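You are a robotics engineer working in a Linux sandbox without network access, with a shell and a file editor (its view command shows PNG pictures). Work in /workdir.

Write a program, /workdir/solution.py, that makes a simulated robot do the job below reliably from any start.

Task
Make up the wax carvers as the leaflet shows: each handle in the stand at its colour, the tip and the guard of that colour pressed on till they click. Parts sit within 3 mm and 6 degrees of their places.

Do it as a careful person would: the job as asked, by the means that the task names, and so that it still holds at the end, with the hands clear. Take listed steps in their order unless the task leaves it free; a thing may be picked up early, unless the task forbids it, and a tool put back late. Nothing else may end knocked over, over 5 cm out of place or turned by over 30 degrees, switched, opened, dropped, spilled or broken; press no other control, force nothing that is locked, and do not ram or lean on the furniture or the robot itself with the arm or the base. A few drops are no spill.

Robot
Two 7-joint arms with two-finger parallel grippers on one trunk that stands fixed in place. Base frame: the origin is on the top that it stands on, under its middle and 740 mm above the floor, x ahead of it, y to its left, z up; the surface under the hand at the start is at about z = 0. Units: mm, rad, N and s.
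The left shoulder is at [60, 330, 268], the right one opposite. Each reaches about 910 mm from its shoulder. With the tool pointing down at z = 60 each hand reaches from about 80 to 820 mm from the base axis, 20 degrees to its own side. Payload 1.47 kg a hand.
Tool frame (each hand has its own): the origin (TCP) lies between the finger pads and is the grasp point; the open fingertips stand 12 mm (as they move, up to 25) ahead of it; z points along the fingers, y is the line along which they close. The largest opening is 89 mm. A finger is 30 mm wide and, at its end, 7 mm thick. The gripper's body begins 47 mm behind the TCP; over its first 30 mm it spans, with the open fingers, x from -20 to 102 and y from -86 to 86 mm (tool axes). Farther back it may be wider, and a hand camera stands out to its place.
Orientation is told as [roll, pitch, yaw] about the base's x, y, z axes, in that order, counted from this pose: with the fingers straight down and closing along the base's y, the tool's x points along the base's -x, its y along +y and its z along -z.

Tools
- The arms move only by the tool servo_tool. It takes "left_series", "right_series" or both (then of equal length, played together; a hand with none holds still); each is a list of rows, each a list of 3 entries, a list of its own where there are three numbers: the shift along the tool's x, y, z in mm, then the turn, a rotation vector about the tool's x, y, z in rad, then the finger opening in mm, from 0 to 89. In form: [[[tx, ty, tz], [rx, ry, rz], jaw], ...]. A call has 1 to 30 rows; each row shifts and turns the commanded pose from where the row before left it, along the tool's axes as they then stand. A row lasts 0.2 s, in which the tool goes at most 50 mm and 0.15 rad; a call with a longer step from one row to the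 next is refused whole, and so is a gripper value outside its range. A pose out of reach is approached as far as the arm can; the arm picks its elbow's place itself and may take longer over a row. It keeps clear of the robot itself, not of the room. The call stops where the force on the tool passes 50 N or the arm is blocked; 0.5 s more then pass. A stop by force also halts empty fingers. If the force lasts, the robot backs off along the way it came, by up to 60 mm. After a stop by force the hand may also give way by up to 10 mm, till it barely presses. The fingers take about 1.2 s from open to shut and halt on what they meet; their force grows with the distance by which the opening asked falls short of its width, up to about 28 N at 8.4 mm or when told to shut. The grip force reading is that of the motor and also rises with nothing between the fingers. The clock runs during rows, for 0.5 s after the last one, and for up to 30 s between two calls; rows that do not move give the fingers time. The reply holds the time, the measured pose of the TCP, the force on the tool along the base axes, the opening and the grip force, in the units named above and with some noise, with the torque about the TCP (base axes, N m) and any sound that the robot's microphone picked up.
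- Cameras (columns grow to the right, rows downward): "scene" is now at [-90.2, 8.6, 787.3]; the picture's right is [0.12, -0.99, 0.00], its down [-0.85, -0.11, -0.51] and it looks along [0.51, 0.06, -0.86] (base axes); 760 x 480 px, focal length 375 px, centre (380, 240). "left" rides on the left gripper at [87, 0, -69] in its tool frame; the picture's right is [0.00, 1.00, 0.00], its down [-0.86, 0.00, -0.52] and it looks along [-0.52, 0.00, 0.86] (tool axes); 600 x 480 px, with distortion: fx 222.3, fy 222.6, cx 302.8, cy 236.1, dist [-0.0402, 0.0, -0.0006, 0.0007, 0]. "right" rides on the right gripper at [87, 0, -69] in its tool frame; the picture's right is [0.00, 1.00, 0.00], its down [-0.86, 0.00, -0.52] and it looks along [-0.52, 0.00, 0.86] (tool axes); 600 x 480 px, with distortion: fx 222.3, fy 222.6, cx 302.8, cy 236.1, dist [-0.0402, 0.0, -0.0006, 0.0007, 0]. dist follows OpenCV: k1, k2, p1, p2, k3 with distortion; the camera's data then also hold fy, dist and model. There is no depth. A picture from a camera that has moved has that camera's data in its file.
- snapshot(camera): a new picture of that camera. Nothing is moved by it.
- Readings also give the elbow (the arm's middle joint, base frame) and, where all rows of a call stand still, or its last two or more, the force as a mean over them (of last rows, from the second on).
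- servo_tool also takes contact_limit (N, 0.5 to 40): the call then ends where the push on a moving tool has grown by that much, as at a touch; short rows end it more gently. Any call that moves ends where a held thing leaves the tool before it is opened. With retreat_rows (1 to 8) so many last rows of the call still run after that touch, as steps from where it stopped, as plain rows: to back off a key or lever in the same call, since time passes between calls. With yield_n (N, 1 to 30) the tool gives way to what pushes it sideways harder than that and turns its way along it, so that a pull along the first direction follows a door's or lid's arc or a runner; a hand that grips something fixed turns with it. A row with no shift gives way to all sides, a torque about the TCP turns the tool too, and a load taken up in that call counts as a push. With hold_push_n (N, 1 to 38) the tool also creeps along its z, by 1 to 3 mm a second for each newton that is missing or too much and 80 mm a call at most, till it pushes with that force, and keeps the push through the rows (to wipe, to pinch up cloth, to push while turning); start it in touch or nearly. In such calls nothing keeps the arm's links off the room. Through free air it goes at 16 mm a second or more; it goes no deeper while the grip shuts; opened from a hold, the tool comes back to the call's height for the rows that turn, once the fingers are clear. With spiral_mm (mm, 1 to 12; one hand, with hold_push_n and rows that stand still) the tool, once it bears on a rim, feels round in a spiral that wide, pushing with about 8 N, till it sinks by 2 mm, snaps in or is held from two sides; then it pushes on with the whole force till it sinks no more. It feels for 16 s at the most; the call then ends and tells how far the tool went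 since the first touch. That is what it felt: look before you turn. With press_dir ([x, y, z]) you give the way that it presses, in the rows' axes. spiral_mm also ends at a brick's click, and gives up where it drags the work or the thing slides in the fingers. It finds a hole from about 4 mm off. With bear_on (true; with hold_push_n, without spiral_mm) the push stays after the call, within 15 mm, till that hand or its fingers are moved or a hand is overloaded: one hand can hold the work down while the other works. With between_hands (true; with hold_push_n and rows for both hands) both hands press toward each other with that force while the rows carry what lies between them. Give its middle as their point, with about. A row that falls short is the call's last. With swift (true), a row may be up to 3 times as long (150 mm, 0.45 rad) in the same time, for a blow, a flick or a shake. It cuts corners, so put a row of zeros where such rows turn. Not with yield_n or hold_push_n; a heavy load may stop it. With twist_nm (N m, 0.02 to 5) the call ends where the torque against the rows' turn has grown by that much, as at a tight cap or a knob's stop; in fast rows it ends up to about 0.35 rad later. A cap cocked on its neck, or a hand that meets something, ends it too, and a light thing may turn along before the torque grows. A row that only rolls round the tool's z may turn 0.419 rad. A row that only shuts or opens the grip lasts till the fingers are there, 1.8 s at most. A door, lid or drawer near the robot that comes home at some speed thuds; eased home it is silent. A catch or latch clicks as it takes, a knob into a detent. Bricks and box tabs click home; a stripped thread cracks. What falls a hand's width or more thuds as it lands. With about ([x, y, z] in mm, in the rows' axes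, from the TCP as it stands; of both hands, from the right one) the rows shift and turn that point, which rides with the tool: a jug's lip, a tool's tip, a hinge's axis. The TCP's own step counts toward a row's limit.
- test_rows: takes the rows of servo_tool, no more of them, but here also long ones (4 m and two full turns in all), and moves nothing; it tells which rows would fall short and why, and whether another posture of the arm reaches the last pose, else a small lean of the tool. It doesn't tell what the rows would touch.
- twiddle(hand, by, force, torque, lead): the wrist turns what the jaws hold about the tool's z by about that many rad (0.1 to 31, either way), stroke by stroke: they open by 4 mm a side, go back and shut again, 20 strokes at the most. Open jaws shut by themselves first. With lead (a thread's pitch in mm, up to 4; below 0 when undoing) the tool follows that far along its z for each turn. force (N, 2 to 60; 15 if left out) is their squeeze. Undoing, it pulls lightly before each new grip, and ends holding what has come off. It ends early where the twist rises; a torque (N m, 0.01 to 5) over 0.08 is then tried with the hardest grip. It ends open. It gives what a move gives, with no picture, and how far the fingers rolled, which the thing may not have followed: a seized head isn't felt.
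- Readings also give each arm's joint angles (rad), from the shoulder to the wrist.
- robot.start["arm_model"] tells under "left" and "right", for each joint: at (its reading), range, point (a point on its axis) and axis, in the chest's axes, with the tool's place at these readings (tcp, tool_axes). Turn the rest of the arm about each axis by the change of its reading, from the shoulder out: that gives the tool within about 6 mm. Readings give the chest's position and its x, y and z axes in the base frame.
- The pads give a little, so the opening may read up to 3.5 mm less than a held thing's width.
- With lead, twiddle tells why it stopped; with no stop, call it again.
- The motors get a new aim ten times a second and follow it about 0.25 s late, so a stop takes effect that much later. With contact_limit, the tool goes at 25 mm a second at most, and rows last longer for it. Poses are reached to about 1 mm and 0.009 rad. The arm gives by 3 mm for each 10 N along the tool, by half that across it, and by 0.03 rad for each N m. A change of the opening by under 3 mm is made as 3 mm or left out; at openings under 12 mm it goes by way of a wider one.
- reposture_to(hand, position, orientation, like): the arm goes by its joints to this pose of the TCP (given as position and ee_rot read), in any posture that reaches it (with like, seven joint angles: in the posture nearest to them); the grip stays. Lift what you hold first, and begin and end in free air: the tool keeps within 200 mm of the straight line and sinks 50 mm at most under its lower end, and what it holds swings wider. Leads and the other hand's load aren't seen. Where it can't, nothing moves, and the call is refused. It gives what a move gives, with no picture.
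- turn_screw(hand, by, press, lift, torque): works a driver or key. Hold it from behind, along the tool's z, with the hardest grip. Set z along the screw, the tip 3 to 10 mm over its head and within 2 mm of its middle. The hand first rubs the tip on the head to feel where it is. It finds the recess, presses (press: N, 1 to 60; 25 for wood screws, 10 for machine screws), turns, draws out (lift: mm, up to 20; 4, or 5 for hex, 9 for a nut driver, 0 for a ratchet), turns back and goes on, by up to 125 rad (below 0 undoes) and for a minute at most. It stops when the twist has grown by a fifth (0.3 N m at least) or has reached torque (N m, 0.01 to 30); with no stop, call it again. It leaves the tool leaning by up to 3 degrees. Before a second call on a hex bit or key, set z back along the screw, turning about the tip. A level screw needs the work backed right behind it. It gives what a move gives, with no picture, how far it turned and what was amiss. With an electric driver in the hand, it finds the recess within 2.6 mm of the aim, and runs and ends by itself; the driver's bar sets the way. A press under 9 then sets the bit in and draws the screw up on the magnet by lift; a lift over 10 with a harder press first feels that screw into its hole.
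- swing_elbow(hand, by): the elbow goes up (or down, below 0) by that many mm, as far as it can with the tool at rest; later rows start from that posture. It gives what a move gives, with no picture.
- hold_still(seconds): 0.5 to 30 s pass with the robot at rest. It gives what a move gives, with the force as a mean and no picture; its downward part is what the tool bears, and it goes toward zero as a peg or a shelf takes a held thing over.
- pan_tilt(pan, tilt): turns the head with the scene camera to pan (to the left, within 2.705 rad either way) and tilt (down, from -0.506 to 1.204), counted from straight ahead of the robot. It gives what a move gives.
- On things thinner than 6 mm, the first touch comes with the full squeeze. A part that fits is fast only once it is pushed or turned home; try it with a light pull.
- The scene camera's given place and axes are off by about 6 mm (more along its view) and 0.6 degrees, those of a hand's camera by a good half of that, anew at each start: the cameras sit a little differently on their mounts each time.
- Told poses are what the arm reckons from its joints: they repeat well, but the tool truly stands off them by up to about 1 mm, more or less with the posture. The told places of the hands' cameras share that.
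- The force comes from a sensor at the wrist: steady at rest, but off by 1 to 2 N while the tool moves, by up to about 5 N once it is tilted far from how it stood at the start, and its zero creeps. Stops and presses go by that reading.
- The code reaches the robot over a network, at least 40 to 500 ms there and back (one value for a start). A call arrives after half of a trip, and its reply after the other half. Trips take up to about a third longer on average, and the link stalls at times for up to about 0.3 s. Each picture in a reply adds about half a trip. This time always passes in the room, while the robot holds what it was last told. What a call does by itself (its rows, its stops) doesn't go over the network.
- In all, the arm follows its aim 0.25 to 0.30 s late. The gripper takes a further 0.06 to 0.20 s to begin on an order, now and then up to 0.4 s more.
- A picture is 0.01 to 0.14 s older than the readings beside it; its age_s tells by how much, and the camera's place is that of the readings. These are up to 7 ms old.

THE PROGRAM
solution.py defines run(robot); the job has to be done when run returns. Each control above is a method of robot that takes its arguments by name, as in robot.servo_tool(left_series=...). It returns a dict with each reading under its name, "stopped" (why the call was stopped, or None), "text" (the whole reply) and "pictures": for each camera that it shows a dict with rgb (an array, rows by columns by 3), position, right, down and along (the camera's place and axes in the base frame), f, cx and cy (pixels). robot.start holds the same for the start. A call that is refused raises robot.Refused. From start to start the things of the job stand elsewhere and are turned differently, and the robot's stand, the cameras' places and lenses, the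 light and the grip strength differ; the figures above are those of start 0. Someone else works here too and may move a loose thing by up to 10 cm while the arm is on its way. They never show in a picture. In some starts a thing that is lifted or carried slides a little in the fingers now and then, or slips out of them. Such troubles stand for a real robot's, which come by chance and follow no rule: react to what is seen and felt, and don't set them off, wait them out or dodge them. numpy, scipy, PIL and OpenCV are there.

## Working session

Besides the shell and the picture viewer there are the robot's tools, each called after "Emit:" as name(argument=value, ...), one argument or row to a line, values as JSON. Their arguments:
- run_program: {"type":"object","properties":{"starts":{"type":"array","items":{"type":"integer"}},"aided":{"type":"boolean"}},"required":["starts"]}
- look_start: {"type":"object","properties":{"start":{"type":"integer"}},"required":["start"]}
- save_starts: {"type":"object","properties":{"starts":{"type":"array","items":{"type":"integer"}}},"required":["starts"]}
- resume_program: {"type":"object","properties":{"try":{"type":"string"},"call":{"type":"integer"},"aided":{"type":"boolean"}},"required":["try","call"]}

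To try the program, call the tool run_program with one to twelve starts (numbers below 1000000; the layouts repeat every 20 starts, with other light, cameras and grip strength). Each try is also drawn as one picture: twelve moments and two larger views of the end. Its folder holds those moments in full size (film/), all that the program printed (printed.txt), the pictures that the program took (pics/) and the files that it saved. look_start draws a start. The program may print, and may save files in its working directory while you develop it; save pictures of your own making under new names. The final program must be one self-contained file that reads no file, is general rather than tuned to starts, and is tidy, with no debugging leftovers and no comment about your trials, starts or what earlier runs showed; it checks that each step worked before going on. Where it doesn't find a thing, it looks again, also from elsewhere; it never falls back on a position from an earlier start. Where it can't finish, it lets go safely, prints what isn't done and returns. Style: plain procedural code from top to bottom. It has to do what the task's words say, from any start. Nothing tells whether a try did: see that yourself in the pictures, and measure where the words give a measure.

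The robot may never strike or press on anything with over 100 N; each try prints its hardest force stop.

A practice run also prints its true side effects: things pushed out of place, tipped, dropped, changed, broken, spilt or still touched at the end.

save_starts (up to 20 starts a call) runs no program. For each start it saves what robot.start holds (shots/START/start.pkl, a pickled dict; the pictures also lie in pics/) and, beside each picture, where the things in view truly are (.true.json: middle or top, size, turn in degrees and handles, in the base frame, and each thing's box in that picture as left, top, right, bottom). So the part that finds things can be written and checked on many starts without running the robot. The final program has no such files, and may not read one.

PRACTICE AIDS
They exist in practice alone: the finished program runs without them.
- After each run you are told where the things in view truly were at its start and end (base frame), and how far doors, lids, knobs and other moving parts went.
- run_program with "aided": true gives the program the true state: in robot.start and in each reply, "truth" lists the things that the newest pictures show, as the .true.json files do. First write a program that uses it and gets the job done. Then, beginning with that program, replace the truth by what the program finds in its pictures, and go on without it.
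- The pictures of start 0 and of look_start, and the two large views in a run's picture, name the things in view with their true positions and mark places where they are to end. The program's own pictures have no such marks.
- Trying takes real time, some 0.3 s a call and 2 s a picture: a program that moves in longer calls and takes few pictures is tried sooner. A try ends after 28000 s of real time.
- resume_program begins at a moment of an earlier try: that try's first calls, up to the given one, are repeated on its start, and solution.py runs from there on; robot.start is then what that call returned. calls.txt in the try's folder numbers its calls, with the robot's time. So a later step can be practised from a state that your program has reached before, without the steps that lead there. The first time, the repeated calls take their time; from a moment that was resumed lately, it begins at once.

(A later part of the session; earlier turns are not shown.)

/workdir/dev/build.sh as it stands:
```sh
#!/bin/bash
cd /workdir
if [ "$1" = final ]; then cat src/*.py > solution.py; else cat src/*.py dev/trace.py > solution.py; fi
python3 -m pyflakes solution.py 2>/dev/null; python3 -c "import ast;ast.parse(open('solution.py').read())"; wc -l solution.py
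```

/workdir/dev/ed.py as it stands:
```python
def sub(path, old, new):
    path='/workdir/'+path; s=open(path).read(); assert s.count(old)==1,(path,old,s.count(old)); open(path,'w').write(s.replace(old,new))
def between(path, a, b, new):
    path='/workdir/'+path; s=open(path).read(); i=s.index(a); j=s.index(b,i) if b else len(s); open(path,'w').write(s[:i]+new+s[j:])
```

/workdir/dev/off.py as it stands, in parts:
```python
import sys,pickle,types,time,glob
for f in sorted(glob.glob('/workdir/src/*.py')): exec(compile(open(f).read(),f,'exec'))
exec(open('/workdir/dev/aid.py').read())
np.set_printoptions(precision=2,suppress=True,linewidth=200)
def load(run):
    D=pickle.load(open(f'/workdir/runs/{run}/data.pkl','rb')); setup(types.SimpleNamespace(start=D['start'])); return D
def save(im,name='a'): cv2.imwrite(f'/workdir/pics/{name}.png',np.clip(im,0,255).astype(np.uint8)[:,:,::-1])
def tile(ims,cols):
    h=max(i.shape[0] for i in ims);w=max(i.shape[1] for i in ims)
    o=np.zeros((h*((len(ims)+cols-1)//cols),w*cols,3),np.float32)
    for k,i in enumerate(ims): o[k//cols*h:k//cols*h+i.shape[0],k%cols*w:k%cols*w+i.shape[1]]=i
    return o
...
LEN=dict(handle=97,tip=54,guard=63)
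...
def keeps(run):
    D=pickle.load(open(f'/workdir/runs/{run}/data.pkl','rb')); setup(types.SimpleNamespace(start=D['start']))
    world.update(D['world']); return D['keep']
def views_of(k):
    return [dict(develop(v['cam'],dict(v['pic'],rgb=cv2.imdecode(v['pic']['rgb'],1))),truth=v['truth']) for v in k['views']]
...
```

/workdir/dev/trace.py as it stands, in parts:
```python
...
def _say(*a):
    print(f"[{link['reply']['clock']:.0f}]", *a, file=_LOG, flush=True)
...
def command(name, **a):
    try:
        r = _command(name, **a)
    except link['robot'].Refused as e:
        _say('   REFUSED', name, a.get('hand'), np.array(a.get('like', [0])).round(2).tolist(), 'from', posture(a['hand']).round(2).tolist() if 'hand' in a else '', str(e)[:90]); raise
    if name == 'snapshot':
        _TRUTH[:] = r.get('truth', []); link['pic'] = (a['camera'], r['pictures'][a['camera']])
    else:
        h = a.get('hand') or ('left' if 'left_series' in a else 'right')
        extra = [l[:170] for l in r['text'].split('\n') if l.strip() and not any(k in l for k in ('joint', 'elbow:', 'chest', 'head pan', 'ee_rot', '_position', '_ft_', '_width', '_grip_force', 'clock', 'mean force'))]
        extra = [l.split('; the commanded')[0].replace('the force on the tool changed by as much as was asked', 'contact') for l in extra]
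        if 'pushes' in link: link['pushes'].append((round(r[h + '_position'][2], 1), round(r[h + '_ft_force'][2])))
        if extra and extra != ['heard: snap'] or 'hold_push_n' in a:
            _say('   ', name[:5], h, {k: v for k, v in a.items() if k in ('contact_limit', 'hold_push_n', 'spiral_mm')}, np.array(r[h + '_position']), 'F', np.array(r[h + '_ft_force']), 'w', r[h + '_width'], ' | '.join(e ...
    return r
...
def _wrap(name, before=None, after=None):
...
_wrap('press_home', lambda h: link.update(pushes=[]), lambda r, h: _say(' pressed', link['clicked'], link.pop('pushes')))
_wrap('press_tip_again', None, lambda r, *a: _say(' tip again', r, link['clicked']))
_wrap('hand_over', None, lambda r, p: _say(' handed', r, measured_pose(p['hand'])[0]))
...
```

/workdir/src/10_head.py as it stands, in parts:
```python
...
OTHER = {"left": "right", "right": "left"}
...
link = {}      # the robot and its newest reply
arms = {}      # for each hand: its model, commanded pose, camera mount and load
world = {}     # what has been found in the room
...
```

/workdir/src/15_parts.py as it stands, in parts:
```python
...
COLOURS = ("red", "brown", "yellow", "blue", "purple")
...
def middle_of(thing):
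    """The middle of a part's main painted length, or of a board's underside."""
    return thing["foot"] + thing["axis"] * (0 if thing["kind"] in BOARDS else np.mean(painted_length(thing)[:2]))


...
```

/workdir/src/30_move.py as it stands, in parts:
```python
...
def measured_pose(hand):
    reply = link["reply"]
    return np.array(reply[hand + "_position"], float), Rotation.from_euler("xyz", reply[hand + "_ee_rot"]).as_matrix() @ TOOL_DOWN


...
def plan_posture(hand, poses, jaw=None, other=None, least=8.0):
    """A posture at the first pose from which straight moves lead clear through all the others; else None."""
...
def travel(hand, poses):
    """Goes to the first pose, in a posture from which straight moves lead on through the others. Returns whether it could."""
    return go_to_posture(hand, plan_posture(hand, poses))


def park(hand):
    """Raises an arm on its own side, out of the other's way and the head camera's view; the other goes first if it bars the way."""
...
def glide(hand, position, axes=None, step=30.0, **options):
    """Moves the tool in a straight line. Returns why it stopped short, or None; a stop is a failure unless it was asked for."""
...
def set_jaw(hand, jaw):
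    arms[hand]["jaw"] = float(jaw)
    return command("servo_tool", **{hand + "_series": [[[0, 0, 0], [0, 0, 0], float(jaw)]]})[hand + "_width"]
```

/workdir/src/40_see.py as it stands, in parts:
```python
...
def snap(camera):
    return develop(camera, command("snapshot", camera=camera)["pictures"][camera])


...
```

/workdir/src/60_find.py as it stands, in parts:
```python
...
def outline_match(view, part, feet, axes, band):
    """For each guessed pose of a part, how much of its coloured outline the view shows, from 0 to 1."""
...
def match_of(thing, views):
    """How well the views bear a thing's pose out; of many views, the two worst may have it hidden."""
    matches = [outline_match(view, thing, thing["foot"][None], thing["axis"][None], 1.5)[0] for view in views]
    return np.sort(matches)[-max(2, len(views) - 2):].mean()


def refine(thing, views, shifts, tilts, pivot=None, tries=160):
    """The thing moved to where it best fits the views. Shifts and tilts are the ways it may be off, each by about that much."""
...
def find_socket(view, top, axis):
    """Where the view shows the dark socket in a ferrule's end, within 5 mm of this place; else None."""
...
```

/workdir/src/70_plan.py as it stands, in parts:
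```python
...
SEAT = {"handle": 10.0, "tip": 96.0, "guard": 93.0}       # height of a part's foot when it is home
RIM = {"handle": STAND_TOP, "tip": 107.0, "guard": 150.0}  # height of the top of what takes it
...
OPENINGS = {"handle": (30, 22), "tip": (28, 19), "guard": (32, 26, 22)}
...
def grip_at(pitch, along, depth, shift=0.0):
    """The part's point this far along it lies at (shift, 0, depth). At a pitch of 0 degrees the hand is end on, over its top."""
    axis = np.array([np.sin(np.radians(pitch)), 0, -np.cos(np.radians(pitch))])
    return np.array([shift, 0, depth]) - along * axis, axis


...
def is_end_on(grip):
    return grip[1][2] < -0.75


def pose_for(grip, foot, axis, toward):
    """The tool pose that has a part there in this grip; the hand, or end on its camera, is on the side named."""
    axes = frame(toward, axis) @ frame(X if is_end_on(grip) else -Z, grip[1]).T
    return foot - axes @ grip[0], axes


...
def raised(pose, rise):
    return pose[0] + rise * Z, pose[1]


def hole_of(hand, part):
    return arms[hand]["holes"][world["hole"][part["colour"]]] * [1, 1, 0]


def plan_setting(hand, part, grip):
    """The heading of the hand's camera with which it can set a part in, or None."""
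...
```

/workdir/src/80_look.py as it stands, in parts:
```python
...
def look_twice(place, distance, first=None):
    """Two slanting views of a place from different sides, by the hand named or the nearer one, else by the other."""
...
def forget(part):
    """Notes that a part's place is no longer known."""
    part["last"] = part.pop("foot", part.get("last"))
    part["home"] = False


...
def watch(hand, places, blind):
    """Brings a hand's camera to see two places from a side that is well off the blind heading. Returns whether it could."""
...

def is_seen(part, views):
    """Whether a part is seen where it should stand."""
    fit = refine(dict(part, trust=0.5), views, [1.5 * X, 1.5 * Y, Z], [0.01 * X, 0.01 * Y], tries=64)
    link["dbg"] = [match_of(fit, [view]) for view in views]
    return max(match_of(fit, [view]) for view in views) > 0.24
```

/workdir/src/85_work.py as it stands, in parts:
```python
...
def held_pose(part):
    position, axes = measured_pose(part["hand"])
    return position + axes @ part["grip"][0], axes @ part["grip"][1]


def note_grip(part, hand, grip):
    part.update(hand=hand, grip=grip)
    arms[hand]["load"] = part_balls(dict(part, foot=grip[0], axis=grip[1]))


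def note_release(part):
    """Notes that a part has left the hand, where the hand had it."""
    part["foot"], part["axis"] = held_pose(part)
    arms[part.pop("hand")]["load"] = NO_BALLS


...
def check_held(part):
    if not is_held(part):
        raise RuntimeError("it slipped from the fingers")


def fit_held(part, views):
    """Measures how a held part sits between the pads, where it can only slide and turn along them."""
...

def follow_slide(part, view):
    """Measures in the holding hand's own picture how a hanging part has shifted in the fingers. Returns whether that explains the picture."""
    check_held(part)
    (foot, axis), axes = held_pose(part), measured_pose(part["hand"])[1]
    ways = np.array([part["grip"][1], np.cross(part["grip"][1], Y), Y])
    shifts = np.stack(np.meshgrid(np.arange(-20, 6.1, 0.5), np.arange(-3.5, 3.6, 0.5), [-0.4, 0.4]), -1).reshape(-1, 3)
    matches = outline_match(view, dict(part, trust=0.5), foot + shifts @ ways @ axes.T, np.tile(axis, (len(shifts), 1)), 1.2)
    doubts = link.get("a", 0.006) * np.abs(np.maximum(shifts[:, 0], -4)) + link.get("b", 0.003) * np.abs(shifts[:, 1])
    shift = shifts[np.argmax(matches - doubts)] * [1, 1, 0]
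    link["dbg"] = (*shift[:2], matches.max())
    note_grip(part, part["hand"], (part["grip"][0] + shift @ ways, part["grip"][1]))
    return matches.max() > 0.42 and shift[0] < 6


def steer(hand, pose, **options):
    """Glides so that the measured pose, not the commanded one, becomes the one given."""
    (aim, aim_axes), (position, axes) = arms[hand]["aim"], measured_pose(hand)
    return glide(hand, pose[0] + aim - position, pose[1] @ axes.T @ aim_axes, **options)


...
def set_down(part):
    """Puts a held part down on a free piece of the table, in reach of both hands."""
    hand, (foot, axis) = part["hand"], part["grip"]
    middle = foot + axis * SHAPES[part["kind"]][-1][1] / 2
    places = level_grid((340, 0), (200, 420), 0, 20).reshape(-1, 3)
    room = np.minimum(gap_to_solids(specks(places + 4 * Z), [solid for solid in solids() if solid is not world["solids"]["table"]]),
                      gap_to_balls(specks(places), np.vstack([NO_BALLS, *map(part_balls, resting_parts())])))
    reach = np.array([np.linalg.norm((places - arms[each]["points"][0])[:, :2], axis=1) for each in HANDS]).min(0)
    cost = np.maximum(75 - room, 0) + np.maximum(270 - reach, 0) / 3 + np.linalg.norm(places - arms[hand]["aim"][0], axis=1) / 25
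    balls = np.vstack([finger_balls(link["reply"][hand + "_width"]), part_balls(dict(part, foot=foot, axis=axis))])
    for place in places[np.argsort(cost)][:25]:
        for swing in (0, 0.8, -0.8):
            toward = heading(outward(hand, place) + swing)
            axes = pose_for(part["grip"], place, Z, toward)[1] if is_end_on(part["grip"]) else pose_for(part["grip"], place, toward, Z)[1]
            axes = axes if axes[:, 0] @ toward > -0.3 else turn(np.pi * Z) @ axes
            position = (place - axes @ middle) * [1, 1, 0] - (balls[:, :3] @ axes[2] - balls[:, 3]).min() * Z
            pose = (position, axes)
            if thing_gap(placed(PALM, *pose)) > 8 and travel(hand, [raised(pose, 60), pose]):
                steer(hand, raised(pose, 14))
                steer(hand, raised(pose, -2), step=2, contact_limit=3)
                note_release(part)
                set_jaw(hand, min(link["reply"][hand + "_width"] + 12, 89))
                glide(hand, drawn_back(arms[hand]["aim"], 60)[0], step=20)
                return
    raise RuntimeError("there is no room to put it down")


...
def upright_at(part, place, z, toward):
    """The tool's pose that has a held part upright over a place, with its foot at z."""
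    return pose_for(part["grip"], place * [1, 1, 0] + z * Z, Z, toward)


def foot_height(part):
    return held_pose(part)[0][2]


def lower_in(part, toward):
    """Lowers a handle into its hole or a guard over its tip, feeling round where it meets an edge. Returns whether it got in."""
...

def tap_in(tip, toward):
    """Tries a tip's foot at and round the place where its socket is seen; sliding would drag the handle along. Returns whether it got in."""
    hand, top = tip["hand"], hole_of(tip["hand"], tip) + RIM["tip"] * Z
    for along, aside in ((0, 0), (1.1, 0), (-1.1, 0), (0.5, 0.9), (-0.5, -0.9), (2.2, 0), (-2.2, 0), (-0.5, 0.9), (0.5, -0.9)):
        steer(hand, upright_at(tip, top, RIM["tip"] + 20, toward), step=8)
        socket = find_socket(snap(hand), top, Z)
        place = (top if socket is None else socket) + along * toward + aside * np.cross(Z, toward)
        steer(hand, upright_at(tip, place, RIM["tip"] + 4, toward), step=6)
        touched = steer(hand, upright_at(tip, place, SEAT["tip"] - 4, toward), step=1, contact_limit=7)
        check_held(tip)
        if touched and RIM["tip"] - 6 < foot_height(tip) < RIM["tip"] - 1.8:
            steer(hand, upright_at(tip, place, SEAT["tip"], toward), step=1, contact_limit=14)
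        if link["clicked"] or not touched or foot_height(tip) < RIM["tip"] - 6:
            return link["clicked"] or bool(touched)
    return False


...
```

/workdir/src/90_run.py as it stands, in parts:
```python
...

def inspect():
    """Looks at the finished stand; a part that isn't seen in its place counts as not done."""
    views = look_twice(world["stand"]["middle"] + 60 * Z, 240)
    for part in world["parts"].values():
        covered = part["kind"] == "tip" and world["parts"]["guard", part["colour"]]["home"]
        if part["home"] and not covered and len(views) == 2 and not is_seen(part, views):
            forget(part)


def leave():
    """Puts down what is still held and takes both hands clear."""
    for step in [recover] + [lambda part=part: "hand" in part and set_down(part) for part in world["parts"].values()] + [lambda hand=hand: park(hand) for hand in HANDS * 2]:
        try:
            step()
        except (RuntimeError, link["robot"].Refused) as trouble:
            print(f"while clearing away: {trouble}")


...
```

```bash
cd /workdir && cat > /tmp/e.py <<'EOF'
exec(open('/workdir/dev/ed.py').read())
between('src/85_work.py','def follow_slide','def steer','''def follow_slide(part, view):
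    """Measures in the holding hand's own picture how a hanging part has shifted in the fingers. Returns whether that explains the picture."""
    check_held(part)
    (foot, axis), axes = held_pose(part), measured_pose(part["hand"])[1]
    ways = np.array([part["grip"][1], np.cross(part["grip"][1], Y), Y])
    asides, doubt = (np.arange(-3.5, 3.6, 0.5), 0.012) if part["kind"] == "tip" else ([0], 0.004)
    shifts = np.stack(np.meshgrid(np.arange(-20, 6.1, 0.5), asides, [-0.4, 0.4]), -1).reshape(-1, 3)
    matches = outline_match(view, dict(part, trust=0.5), foot + shifts @ ways @ axes.T, np.tile(axis, (len(shifts), 1)), 1.2)
    shift = shifts[np.argmax(matches - doubt * np.abs(np.maximum(shifts[:, 0], -4)) - 0.008 * np.abs(shifts[:, 1]))] * [1, 1, 0]
    link["dbg"] = (*shift[:2], matches.max())
    note_grip(part, part["hand"], (part["grip"][0] + shift @ ways, part["grip"][1]))
    return matches.max() > 0.42 and shift[0] < 6


''')
sub('src/85_work.py','''                steer(hand, raised(pose, 14))
                steer(hand, raised(pose, -2), step=2, contact_limit=3)
''','''                if not steer(hand, raised(pose, 14), step=5, contact_limit=5):
                    steer(hand, raised(pose, -2), step=2, contact_limit=3)
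''')
between('src/85_work.py','def tap_in',None,'''def socket_under(tip, toward):
    """Holds a tip above its handle and looks for the socket. Returns its place, or None if the handle has come up with the tip."""
    hand, top = tip["hand"], hole_of(tip["hand"], tip) + RIM["tip"] * Z
    steer(hand, upright_at(tip, held_pose(tip)[0] if foot_height(tip) < RIM["tip"] else top, RIM["tip"] + 20, toward), step=6)
    return find_socket(snap(hand), top, Z)


def tap_in(tip, toward):
    """Tries a tip's foot at and round the place where its socket is seen; sliding would drag the handle along. Returns whether it got in."""
    hand, place = tip["hand"], hole_of(tip["hand"], tip)
    for along, aside in ((0, 0), (1.3, 0), (-1.3, 0), (0.6, 1.1), (-0.6, -1.1), (2.6, 0), (-2.6, 0), (-0.6, 1.1), (0.6, -1.1)):
        socket = socket_under(tip, toward)
        stuck = socket is None and (along, aside) != (0, 0)
        if socket is not None:
            place = socket + along * toward + aside * np.cross(Z, toward)
        steer(hand, upright_at(tip, place, RIM["tip"] + 4, toward), step=4, contact_limit=10)
        touched = steer(hand, upright_at(tip, place, SEAT["tip"] - 4, toward), step=1, contact_limit=7)
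        check_held(tip)
        if link["clicked"] or not touched or stuck or foot_height(tip) < RIM["tip"] - 2.5:
            return link["clicked"] or bool(touched)
    return False


def press_home(hand):
    """Pushes down a little further each time until a click is heard, the push is at its limit or the part only slides. Then eases off."""
    aim, start, rest = arms[hand]["aim"][0], measured_pose(hand)[0], link["reply"][hand + "_ft_force"][2]
    for depth in np.arange(2.5, 35.1, 2.5):
        if link["clicked"] or link["reply"][hand + "_ft_force"][2] - rest > 36 or (start - measured_pose(hand)[0])[2] > 8:
            break
        glide(hand, aim - depth * Z)
    if arms[hand]["aim"][0][2] < aim[2]:
        glide(hand, aim - (start - measured_pose(hand)[0]) * Z, step=8)


def stays_in(tip, toward):
    """After a push without a click: lifts a tip to see whether it is in its socket, and if so lowers it again."""
    place = held_pose(tip)[0]
    if socket_under(tip, toward) is not None:
        return False
    return bool(steer(tip["hand"], upright_at(tip, place, SEAT["tip"] - 8, toward), step=2, contact_limit=8))


def press_on_top(hand, part, toward):
    """Presses a guard by its dome or a tip by its collar with the fingertips, for they slide between the pads under a hard push."""
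    height, wide, narrow = {"guard": (63, 0, 0), "tip": (25, OPENINGS["tip"][0], 6)}[part["kind"]]
    top = hole_of(hand, part) + (SEAT[part["kind"]] + height) * Z
    set_jaw(hand, wide)
    for pitch in (0, 12, -12, 25, -25):
        pose = pose_for(grip_at(pitch, 0, 25, 11.5 * np.sign(pitch)), top, Z, toward)
        if travel(hand, [raised(pose, 45), pose]):
            steer(hand, raised(pose, 12), step=5, contact_limit=5)
            set_jaw(hand, narrow)
            steer(hand, raised(pose, -4), step=1.5, contact_limit=5)
            press_home(hand)
            set_jaw(hand, wide)
            steer(hand, raised(pose, 50), step=15)
            return


def set_in(part):
    """Brings a part that is held end on over its place, sets it in and lets go. Returns False if its grip doesn't allow that."""
    hand, watcher, kind = part["hand"], OTHER[part["hand"]], part["kind"]
    toward = plan_setting(hand, part, part["grip"])
    if toward is None:
        return False
    hole, above = hole_of(hand, part), RIM[kind] + 22
    poses = [upright_at(part, hole, z, toward) for z in (above, SEAT[kind])]
    if not travel(hand, poses):
        park(watcher)
        if not travel(hand, poses):
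            raise RuntimeError("there is no clear way to the stand")
    link["clicked"], watching = False, False
    for attempt in range(4):
        if attempt or not follow_slide(part, snap(hand)):
            watching = watching or watch(watcher, [hole + above * Z], toward)
            fit_held(part, [snap(each) for each in (hand, watcher)[:1 + watching]])
        if not is_end_on(part["grip"]) or plan_posture(hand, [upright_at(part, hole, z, toward) for z in (above, SEAT[kind])]) is None:
            return False
        steer(hand, upright_at(part, hole, above, toward), step=10)
        if tap_in(part, toward) if kind == "tip" else lower_in(part, toward):
            if kind != "handle" and not link.get("weak"):
                press_home(hand)
            if kind != "tip" or link["clicked"] or link.get("weak") or stays_in(part, toward):
                break
        glide(hand, measured_pose(hand)[0] + (above - foot_height(part)) * Z, step=10)
    else:
        raise RuntimeError("it doesn't go in")
    sure = link["clicked"] and abs(foot_height(part) - SEAT[kind]) < 7
    note_release(part)
    part.update(foot=hole + SEAT[kind] * Z, axis=Z)
    set_jaw(hand, OPENINGS[kind][0])
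    glide(hand, arms[hand]["aim"][0] + 65 * Z, step=15)
    if not sure:
        check_seat(hand, part, toward)
    part["home"] = True
    if watching:
        park(hand)
    return True


def check_seat(hand, part, toward):
    """Presses on a part that has given no click, and looks whether it stands in its place."""
    for _ in range(3):
        if part["kind"] != "handle" and not link["clicked"]:
            press_on_top(hand, part, toward)
    view = snap(hand)
    if not (part["kind"] == "handle" and find_socket(view, part["foot"] + 97 * Z, Z) is not None):
        if not is_seen(part, [view] + look_twice(middle_of(part), 200, hand)):
            forget(part)
            raise RuntimeError("it isn't to be seen in its place")
    part["silent"] = part["kind"] != "handle" and not link["clicked"]
''')
between('src/80_look.py','def is_seen',None,'''def is_seen(part, views):
    """Whether a part is seen where it should stand in the stand."""
    if part["kind"] == "handle" and any(find_socket(view, part["foot"] + 97 * Z, Z) is not None for view in views):
        return True
    fit = refine(dict(part, trust=0.5), views, [1.5 * X, 1.5 * Y, Z], [0.01 * X, 0.01 * Y], tries=64)
    link["dbg"] = [match_of(dict(fit, trust=trust), [view]) for trust in (0.5, 0) for view in views]
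    return max(match_of(dict(fit, trust=0.0), [view]) for view in views) > {"handle": 0.1, "tip": 0.3, "guard": 0.2}[part["kind"]]
''')
between('src/90_run.py','def inspect','def leave','''def inspect():
    """Looks at the uppermost part of each carver; one that isn't seen in its place, also from near by, counts as not done."""
    views = look_twice(world["stand"]["middle"] + 60 * Z, 240)
    for colour in COLOURS:
        for part in (world["parts"][kind, colour] for kind in ("guard", "tip", "handle")):
            if part["home"] and (is_seen(part, views) or is_seen(part, views + look_twice(middle_of(part), 180))):
                break
            if part["home"]:
                forget(part)


''')
sub('dev/trace.py',"('joint', 'elbow:',","('_joint angles', 'elbow:',")
sub('dev/trace.py',"_wrap('press_tip_again', None, lambda r, *a: _say(' tip again', r, link['clicked']))","_wrap('stays_in', None, lambda r, *a: _say(' stays in', r, link['clicked']))")
EOF
python3 /tmp/e.py && cat > dev/v3.py <<'EOF'
exec(open('/workdir/dev/off.py').read())
for s in (0,2,5,7,11,14):
    K=keeps(f'017_start{s}')
    for k in K:
        if k['tag']=='seen':
            V=views_of(k); p=k['part']; r=is_seen(p,V)
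            c=p['foot']+p['axis']*LEN[p['kind']]/2
            T=[t for v in V for t in v['truth']]
            key={'handle':'carver handle','tip':' tip','guard':'tip guard'}[p['kind']]
            d=min([np.linalg.norm(c-t['centre']) for t in T if t['name'].endswith(key)],default=999)
            print(s,round(k['clock']),p['colour'],p['kind'],r,np.round(link.get('dbg',[]),2),'dist',round(d)); link['dbg']=[]
EOF
python3 dev/v3.py
```

```text
0 1312 red handle True [0.29 0.32 0.17 0.23] dist 1
0 1312 brown handle False [0.11 0.14 0.03 0.05] dist 48
0 1312 yellow handle True [] dist 1
0 1312 blue handle True [0.25 0.27 0.1  0.15] dist 1
0 1312 purple handle True [0.25 0.26 0.11 0.14] dist 1
0 1312 red guard True [0.56 0.55 0.51 0.5 ] dist 1
0 1312 yellow guard True [0.52 0.46 0.47 0.38] dist 1
0 1312 blue guard True [0.58 0.53 0.53 0.47] dist 1
0 1312 purple guard True [0.53 0.47 0.49 0.42] dist 1
0 1394 red handle True [0.29 0.31 0.2  0.21] dist 1
0 1394 brown handle True [] dist 1
0 1394 yellow handle True [0.28 0.27 0.19 0.2 ] dist 1
0 1394 blue handle True [0.25 0.26 0.11 0.14] dist 1
0 1394 purple handle True [0.24 0.26 0.11 0.15] dist 1
0 1394 red guard True [0.57 0.56 0.52 0.51] dist 1
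0 1394 yellow guard True [0.52 0.45 0.47 0.37] dist 1
0 1394 blue guard True [0.58 0.52 0.53 0.45] dist 1
0 1394 purple guard True [0.53 0.47 0.48 0.42] dist 1
2 966 red handle True [0.3  0.18 0.2  0.04] dist 1
2 966 brown handle True [0.27 0.22 0.21 0.04] dist 1
2 966 yellow handle True [] dist 1
2 966 blue handle True [0.26 0.22 0.12 0.11] dist 1
2 966 purple handle True [0.22 0.2  0.11 0.02] dist 1
2 966 red guard True [0.59 0.51 0.54 0.45] dist 1
2 966 brown guard True [0.57 0.4  0.53 0.26] dist 1
2 966 yellow guard True [0.49 0.39 0.43 0.33] dist 1
2 966 blue guard True [0.6  0.55 0.55 0.5 ] dist 1
2 966 purple guard True [0.54 0.4  0.49 0.29] dist 1
2 1098 red handle True [0.28 0.19 0.18 0.05] dist 1
2 1098 brown handle True [0.27 0.21 0.2  0.02] dist 1
2 1098 yellow handle True [] dist 1
2 1098 blue handle True [0.23 0.25 0.1  0.14] dist 1
2 1098 red guard True [0.59 0.52 0.54 0.46] dist 1
2 1098 brown guard True [0.58 0.42 0.54 0.27] dist 1
2 1098 yellow guard True [0.5  0.39 0.44 0.34] dist 1
2 1098 blue guard True [0.6  0.55 0.55 0.5 ] dist 1
2 1098 purple guard True [0.55 0.41 0.5  0.31] dist 1
5 1741 purple guard False [0.11 0.03 0.21 0.07 0.   0.03] dist 48
7 844 red handle True [0.28 0.19 0.2  0.05] dist 1
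7 844 brown handle True [0.27 0.23 0.21 0.04] dist 1
7 844 yellow handle True [] dist 1
7 844 blue handle True [0.23 0.24 0.08 0.11] dist 1
7 844 purple handle False [0.21 0.2  0.1  0.01] dist 1
7 844 red guard True [0.61 0.53 0.55 0.46] dist 1
7 844 brown guard True [0.6  0.4  0.56 0.25] dist 1
7 844 yellow guard True [0.5  0.39 0.42 0.34] dist 1
7 844 blue guard True [0.62 0.56 0.57 0.49] dist 1
7 844 purple guard True [0.56 0.42 0.51 0.3 ] dist 1
7 1081 red handle True [0.3  0.2  0.21 0.05] dist 1
7 1081 brown handle True [0.27 0.23 0.21 0.04] dist 1
7 1081 yellow handle True [] dist 1
7 1081 red guard True [0.61 0.53 0.56 0.45] dist 1
7 1081 brown guard True [0.6  0.39 0.56 0.25] dist 1
7 1081 yellow guard True [0.55 0.38 0.51 0.32] dist 1
7 1081 blue guard True [0.63 0.56 0.58 0.49] dist 1
7 1081 purple guard True [0.56 0.4  0.51 0.29] dist 1
11 991 red handle True [0.29 0.2  0.19 0.05] dist 1
11 991 brown handle True [0.28 0.22 0.22 0.02] dist 1
11 991 yellow handle True [] dist 1
11 991 blue handle True [0.26 0.21 0.1  0.08] dist 1
11 991 purple handle True [0.23 0.22 0.1  0.02] dist 1
11 991 red guard True [0.61 0.55 0.55 0.49] dist 1
11 991 brown guard True [0.61 0.39 0.57 0.23] dist 1
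11 991 yellow guard True [0.56 0.36 0.53 0.31] dist 1
11 991 blue guard True [0.62 0.55 0.58 0.47] dist 1
11 991 purple guard True [0.55 0.43 0.51 0.31] dist 1
11 1144 red handle True [0.3  0.17 0.19 0.05] dist 1
11 1144 brown handle True [0.28 0.22 0.22 0.03] dist 1
11 1144 yellow handle True [] dist 1
11 1144 blue handle True [0.24 0.26 0.1  0.14] dist 1
11 1144 red guard True [0.61 0.56 0.56 0.5 ] dist 1
11 1144 brown guard True [0.59 0.39 0.56 0.23] dist 1
11 1144 yellow guard True [0.56 0.37 0.53 0.3 ] dist 1
11 1144 blue guard True [0.63 0.56 0.58 0.5 ] dist 1
11 1144 purple guard True [0.54 0.43 0.5  0.33] dist 1
14 1214 purple tip False [0.38 0.24 0.24 0.2  0.14 0.16] dist 48
14 1669 red handle True [0.3  0.19 0.2  0.06] dist 1
14 1669 brown handle True [0.28 0.19 0.21 0.01] dist 1
14 1669 yellow handle True [0.22 0.27 0.15 0.15] dist 1
14 1669 blue handle True [0.24 0.25 0.09 0.13] dist 1
14 1669 purple handle False [0.23 0.21 0.09 0.02] dist 1
14 1669 red guard True [0.55 0.5  0.5  0.44] dist 1
14 1669 brown guard True [0.55 0.38 0.51 0.23] dist 1
14 1669 yellow guard True [0.5  0.38 0.44 0.32] dist 1
14 1669 blue guard True [0.57 0.53 0.52 0.47] dist 1
14 1669 purple guard True [0.51 0.37 0.47 0.26] dist 1
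```

```bash
cd /workdir && cat > /tmp/e.py <<'EOF'
exec(open('/workdir/dev/ed.py').read())
sub('src/85_work.py',''' and not link.get("weak"):''',''':''')
sub('src/85_work.py',''' or link.get("weak") or stays_in''',''' or stays_in''')
sub('src/85_work.py','''            steer(hand, raised(pose, -4), step=1.5, contact_limit=5)
            press_home(hand)
''','''            if steer(hand, raised(pose, -5), step=1.5, contact_limit=5):
                press_home(hand)
''')
sub('src/85_work.py','''    view = snap(hand)
    if not (part["kind"] == "handle" and find_socket(view, part["foot"] + 97 * Z, Z) is not None):
        if not is_seen(part, [view] + look_twice(middle_of(part), 200, hand)):
            forget(part)
            raise RuntimeError("it isn't to be seen in its place")
''','''    view = snap(hand)
    if not (part["kind"] == "handle" and shows_socket(part, [view])) and not is_seen(part, [view] + look_twice(middle_of(part), 200, hand)):
        forget(part)
        raise RuntimeError("it isn't to be seen in its place")
''')
between('src/80_look.py','def is_seen',None,'''def shows_socket(handle, views):
    return any(find_socket(view, handle["foot"] + 97 * Z, Z) is not None for view in views)


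def is_seen(part, views):
    """Whether a part is seen where it should stand in the stand, which hides much of a handle and changes its colour."""
    fit = refine(dict(part, trust=0.5), views, [1.5 * X, 1.5 * Y, Z], [0.01 * X, 0.01 * Y], tries=64) if views else part
    match = max((match_of(dict(fit, trust=0.0), [view]) for view in views), default=0)
    link["dbg"] = [match]
    return match > 0.15 or shows_socket(part, views) if part["kind"] == "handle" else match > 0.3
''')
open('/workdir/dev/weak.py','w').write('''
import sys
_ph = press_home
def press_home(hand):
    if sys._getframe(1).f_code.co_name == 'set_in': return
    _ph(hand)
''')
open('/workdir/dev/build.sh','w').write('''#!/bin/bash
cd /workdir
if [ "$1" = final ]; then cat src/*.py > solution.py; else cat src/*.py dev/trace.py $1 > solution.py; fi
python3 -c "import ast;ast.parse(open('solution.py').read())"; wc -l solution.py
''')
EOF
python3 /tmp/e.py && dev/build.sh dev/weak.py
```

```text
1820 solution.py
```

Emit:
run_program(
  starts=[14,5],
  aided=true,
)

```text
start 14: the program ran to its end; ended at 1183 s after 693 calls; force stops 0; side effects: none; picture: runs/018_start14/film.png
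truly, at the start (base frame, mm): needle carver handle middle [277.0, 305.0, 23.0], turned -98.0 degrees; spoon carver handle middle [293.0, 412.0, 23.0], turned -98.0 degrees; ball carver handle middle [272.0, 269.0, 23.0], turned -98.0 degrees; hook carver handle middle [288.0, 377.0, 23.0], turned -98.0 degrees; loop carver handle middle [283.0, 340.0, 23.0], turned -98.0 degrees; needle tip middle [244.0, -186.0, 36.0], turned -75.0 degrees; tip guard middle [431.0, -166.0, 8.0], turned 163.0 degrees; spoon tip middle [265.0, -263.0, 36.0], turned -75.0 degrees; tip guard middle [491.0, -213.0, 8.0], turned -48.0 degrees; ball tip middle [223.0, -109.0, 34.0], turned -75.0 degrees; tip guard middle [378.0, -238.0, 20.0], turned -126.0 degrees; hook tip middle [254.0, -225.0, 36.0], turned -75.0 degrees; tip guard middle [467.0, -347.0, 8.0], turned 8.0 degrees; loop tip middle [234.0, -147.0, 36.0], turned -75.0 degrees; tip guard middle [466.0, -177.0, 8.0], turned -167.0 degrees; carver set leaflet middle [603.0, 50.0, 133.0], turned -91.0 degrees
truly, at the end (base frame, mm): needle carver handle middle [295.0, 146.0, 59.0], turned 11.0 degrees; spoon carver handle middle [295.0, 98.0, 59.0], turned 11.0 degrees; ball carver handle middle [295.0, 50.0, 59.0], turned 11.0 degrees; hook carver handle middle [295.0, 2.0, 59.0], turned 11.0 degrees; loop carver handle middle [295.0, -46.0, 59.0], turned 9.0 degrees; tip guard middle [295.0, 146.0, 125.0], turned -160.0 degrees; tip guard middle [295.0, 98.0, 125.0], turned 157.0 degrees; ball tip middle [295.0, 50.0, 121.0], turned -126.0 degrees; tip guard middle [295.0, 50.0, 125.0], turned 68.0 degrees; hook tip middle [295.0, 2.0, 123.0], turned -165.0 degrees; tip guard middle [295.0, 2.0, 125.0], turned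 -91.0 degrees; loop tip middle [295.0, -46.0, 123.0], turned -104.0 degrees; tip guard middle [295.0, -46.0, 125.0], turned -112.0 degrees
all five carvers are made up

start 5: the program ran to its end; ended at 1243 s after 682 calls; force stops 0; side effects: none; picture: runs/018_start5/film.png
truly, at the start (base frame, mm): needle carver handle middle [281.0, 248.0, 23.0], turned -83.0 degrees; spoon carver handle middle [268.0, 355.0, 23.0], turned -83.0 degrees; ball carver handle middle [285.0, 212.0, 23.0], turned -83.0 degrees; hook carver handle middle [272.0, 320.0, 23.0], turned -83.0 degrees; loop carver handle middle [276.0, 284.0, 23.0], turned -83.0 degrees; needle tip middle [113.0, -157.0, 36.0], turned -66.0 degrees; tip guard middle [309.0, -90.0, 8.0], turned -65.0 degrees; spoon tip middle [145.0, -231.0, 36.0], turned -66.0 degrees; tip guard middle [401.0, -239.0, 8.0], turned 65.0 degrees; ball tip middle [81.0, -84.0, 34.0], turned -66.0 degrees; tip guard middle [204.0, -170.0, 8.0], turned 11.0 degrees; hook tip middle [129.0, -194.0, 36.0], turned -66.0 degrees; tip guard middle [390.0, -297.0, 8.0], turned 137.0 degrees; loop tip middle [97.0, -121.0, 36.0], turned -66.0 degrees; tip guard middle [254.0, -104.0, 44.0], turned -78.0 degrees; carver set leaflet middle [504.0, 115.0, 133.0], turned -89.0 degrees
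truly, at the end (base frame, mm): needle carver handle middle [195.0, 146.0, 59.0], turned 12.0 degrees; spoon carver handle middle [195.0, 98.0, 59.0], turned -13.0 degrees; ball carver handle middle [195.0, 50.0, 59.0], turned 13.0 degrees; hook carver handle middle [195.0, 2.0, 59.0], turned -11.0 degrees; loop carver handle middle [195.0, -46.0, 59.0], turned -13.0 degrees; tip guard middle [195.0, 146.0, 125.0], turned 69.0 degrees; spoon tip middle [195.0, 98.0, 123.0], turned 20.0 degrees; tip guard middle [195.0, 98.0, 125.0], turned -91.0 degrees; ball tip middle [195.0, 51.0, 121.0], turned -20.0 degrees; tip guard middle [195.0, 50.0, 125.0], turned 38.0 degrees; hook tip middle [195.0, 2.0, 123.0], turned -15.0 degrees; tip guard middle [195.0, 2.0, 125.0], turned 93.0 degrees; loop tip middle [195.0, -46.0, 123.0], turned 49.0 degrees; tip guard middle [195.0, -46.0, 125.0], turned -164.0 degrees
all five carvers are made up
```

```bash
cd /workdir && for s in 14 5; do echo "--- $s"; grep -E "==.*(tip|guard)|pressed|stays|!!|seen|LOST|cpu|short|reach" runs/018_start$s/log.txt | cut -c1-200; done
```

```text
--- 14
[403] == the red tip try 1 right
[444]  stays in True False
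[461]  pressed True [(150.3, 4), (150.3, 8), (149.5, 11), (145.6, 8), (145.8, 1)]
[464]  pressed on top True
[471]  seen the red tip True [0.54]
[471] == the brown tip try 1 right
[510]  stays in True False
[528]  pressed True [(149.6, 5), (149.2, 7), (149.0, 10), (145.6, 9), (145.8, 2)]
[531]  pressed on top True
[538]  seen the brown tip True [0.57]
[538] == the yellow tip try 1 right
[575]  stays in True False
[592]  pressed True [(150.6, 4), (150.0, 9), (147.4, 8), (145.5, 10), (145.8, 1)]
[595]  pressed on top True
[601]  seen the yellow tip True [0.4]
[601] == the blue tip try 1 right
[642]  stays in True False
[658]  pressed True [(149.4, 5), (149.1, 8), (145.7, 7), (146.1, 1)]
[661]  pressed on top True
[667]  seen the blue tip True [0.57]
[667] == the purple tip try 1 right
[709]  stays in True False
[726]  pressed True [(150.3, 4), (150.1, 8), (149.3, 10), (148.4, 12), (144.5, 11), (145.1, 2)]
[730]  pressed on top True
[736]  seen the purple tip True [0.56]
[736] == the red guard try 1 right
[808]  pressed True [(181.1, 5), (180.3, 7), (180.4, 0)]
[810]  pressed on top True
[818]  seen the red guard True [0.53]
[818] == the blue guard try 1 right
[891]  pressed True [(181.1, 5), (179.9, 7), (180.3, 1)]
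[894]  pressed on top True
[902]  seen the blue guard True [0.54]
[902] == the purple guard try 1 right
[983]  pressed True [(181.1, 4), (181.2, 8), (181.0, 12), (180.0, 16), (180.1, 0)]
[986]  pressed on top True
[994]  seen the purple guard True [0.5]
[994] == the yellow guard try 1 right
[1076]  pressed True [(181.3, 5), (181.1, 8), (180.2, 10), (180.1, 0)]
[1079]  pressed on top True
[1084]  seen the yellow guard True [0.46]
[1084] == the brown guard try 1 right
[1159]  pressed True [(180.9, 5), (179.8, 7), (180.2, 2)]
[1162]  pressed on top True
[1170]  seen the brown guard True [0.53]
[1176]  seen the red guard True [0.5]
[1176]  seen the brown guard True [0.51]
[1176]  seen the yellow guard True [0.43]
[1176]  seen the blue guard True [0.52]
[1176]  seen the purple guard True [0.47]
[1182] cpu 71.287295797
--- 5
[410] == the red tip try 1 left
[453] == the brown tip try 1 left
[506]  stays in True False
[530]  pressed True [(150.0, 6), (149.7, 10), (146.9, 8), (146.9, 3)]
[534]  pressed on top True
[539]  seen the brown tip True [0.59]
[539] == the yellow tip try 1 left
[585]  stays in True False
[603]  pressed True [(150.3, 4), (150.3, 8), (149.3, 12), (146.4, 9), (146.7, 2)]
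[606]  pressed on top True
[612]  seen the yellow tip True [0.42]
[612] == the blue tip try 1 left
[663]  stays in False False
[692]  stays in True False
[711]  pressed True [(148.7, 6), (148.0, 8), (145.7, 8), (146.1, 3)]
[714]  pressed on top True
[724]  seen the blue tip True [0.58]
[727] == the purple tip try 1 left
[777]  stays in True False
[795]  pressed True [(150.9, 6), (150.7, 10), (150.0, 12), (145.9, 11), (146.2, 3)]
[799]  pressed on top True
[804]  seen the purple tip True [0.54]
[804] == the red guard try 1 right
[883]  pressed True [(181.6, 4), (180.5, 8), (180.6, 1)]
[886]  pressed on top True
[894]  seen the red guard True [0.53]
[894] == the brown guard try 1 right
[971]  pressed True []
[974]  pressed on top True
[982]  seen the brown guard True [0.55]
[982] == the yellow guard try 1 right
[1038]  pressed True [(181.4, 4), (180.3, 8), (180.3, 1)]
[1041]  pressed on top True
[1048]  seen the yellow guard True [0.45]
[1048] == the blue guard try 1 right
[1128]  pressed True [(181.6, 6), (181.4, 9), (180.5, 11), (180.5, 1)]
[1130]  pressed on top True
[1139]  seen the blue guard True [0.54]
[1139] == the purple guard try 1 right
[1217]  pressed True [(181.6, 4), (181.4, 9), (180.4, 11), (180.6, 1)]
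[1220]  pressed on top True
[1228]  seen the purple guard True [0.52]
[1235]  seen the red guard True [0.5]
[1235]  seen the brown guard True [0.53]
[1235]  seen the yellow guard True [0.39]
[1235]  seen the blue guard True [0.54]
[1235]  seen the purple guard True [0.46]
[1243] cpu 72.749030445
```

```bash
cd /workdir && cat > /tmp/e.py <<'EOF'
exec(open('/workdir/dev/ed.py').read())
sub('src/85_work.py','''link["clicked"] or stays_in(part, toward):''','''link["clicked"] or attempt or stays_in(part, toward):''')
sub('dev/trace.py',"> 1700","> 2200")
EOF
python3 /tmp/e.py && dev/build.sh && cat > dev/sum.sh <<'EOF'
#!/bin/bash
# usage: sum.sh RUN  -> the unusual lines of each start's log
cd /workdir
for d in $(ls -d runs/$1_start* | sort -t t -k3 -n); do echo "--- $d $(tail -1 $d/log.txt)"; grep -E "try [2-9]|!! take_on|LOST|lost|False$|lowered False|pressed False|stays|set down|on top|watch|seen.*False|Error|short|reach|thud|left the" $d/log.txt | grep -v "lowered True" | cut -c1-${2:-170} | head -${3:-25}; done
EOF
chmod +x dev/sum.sh
```

```text
1814 solution.py
```

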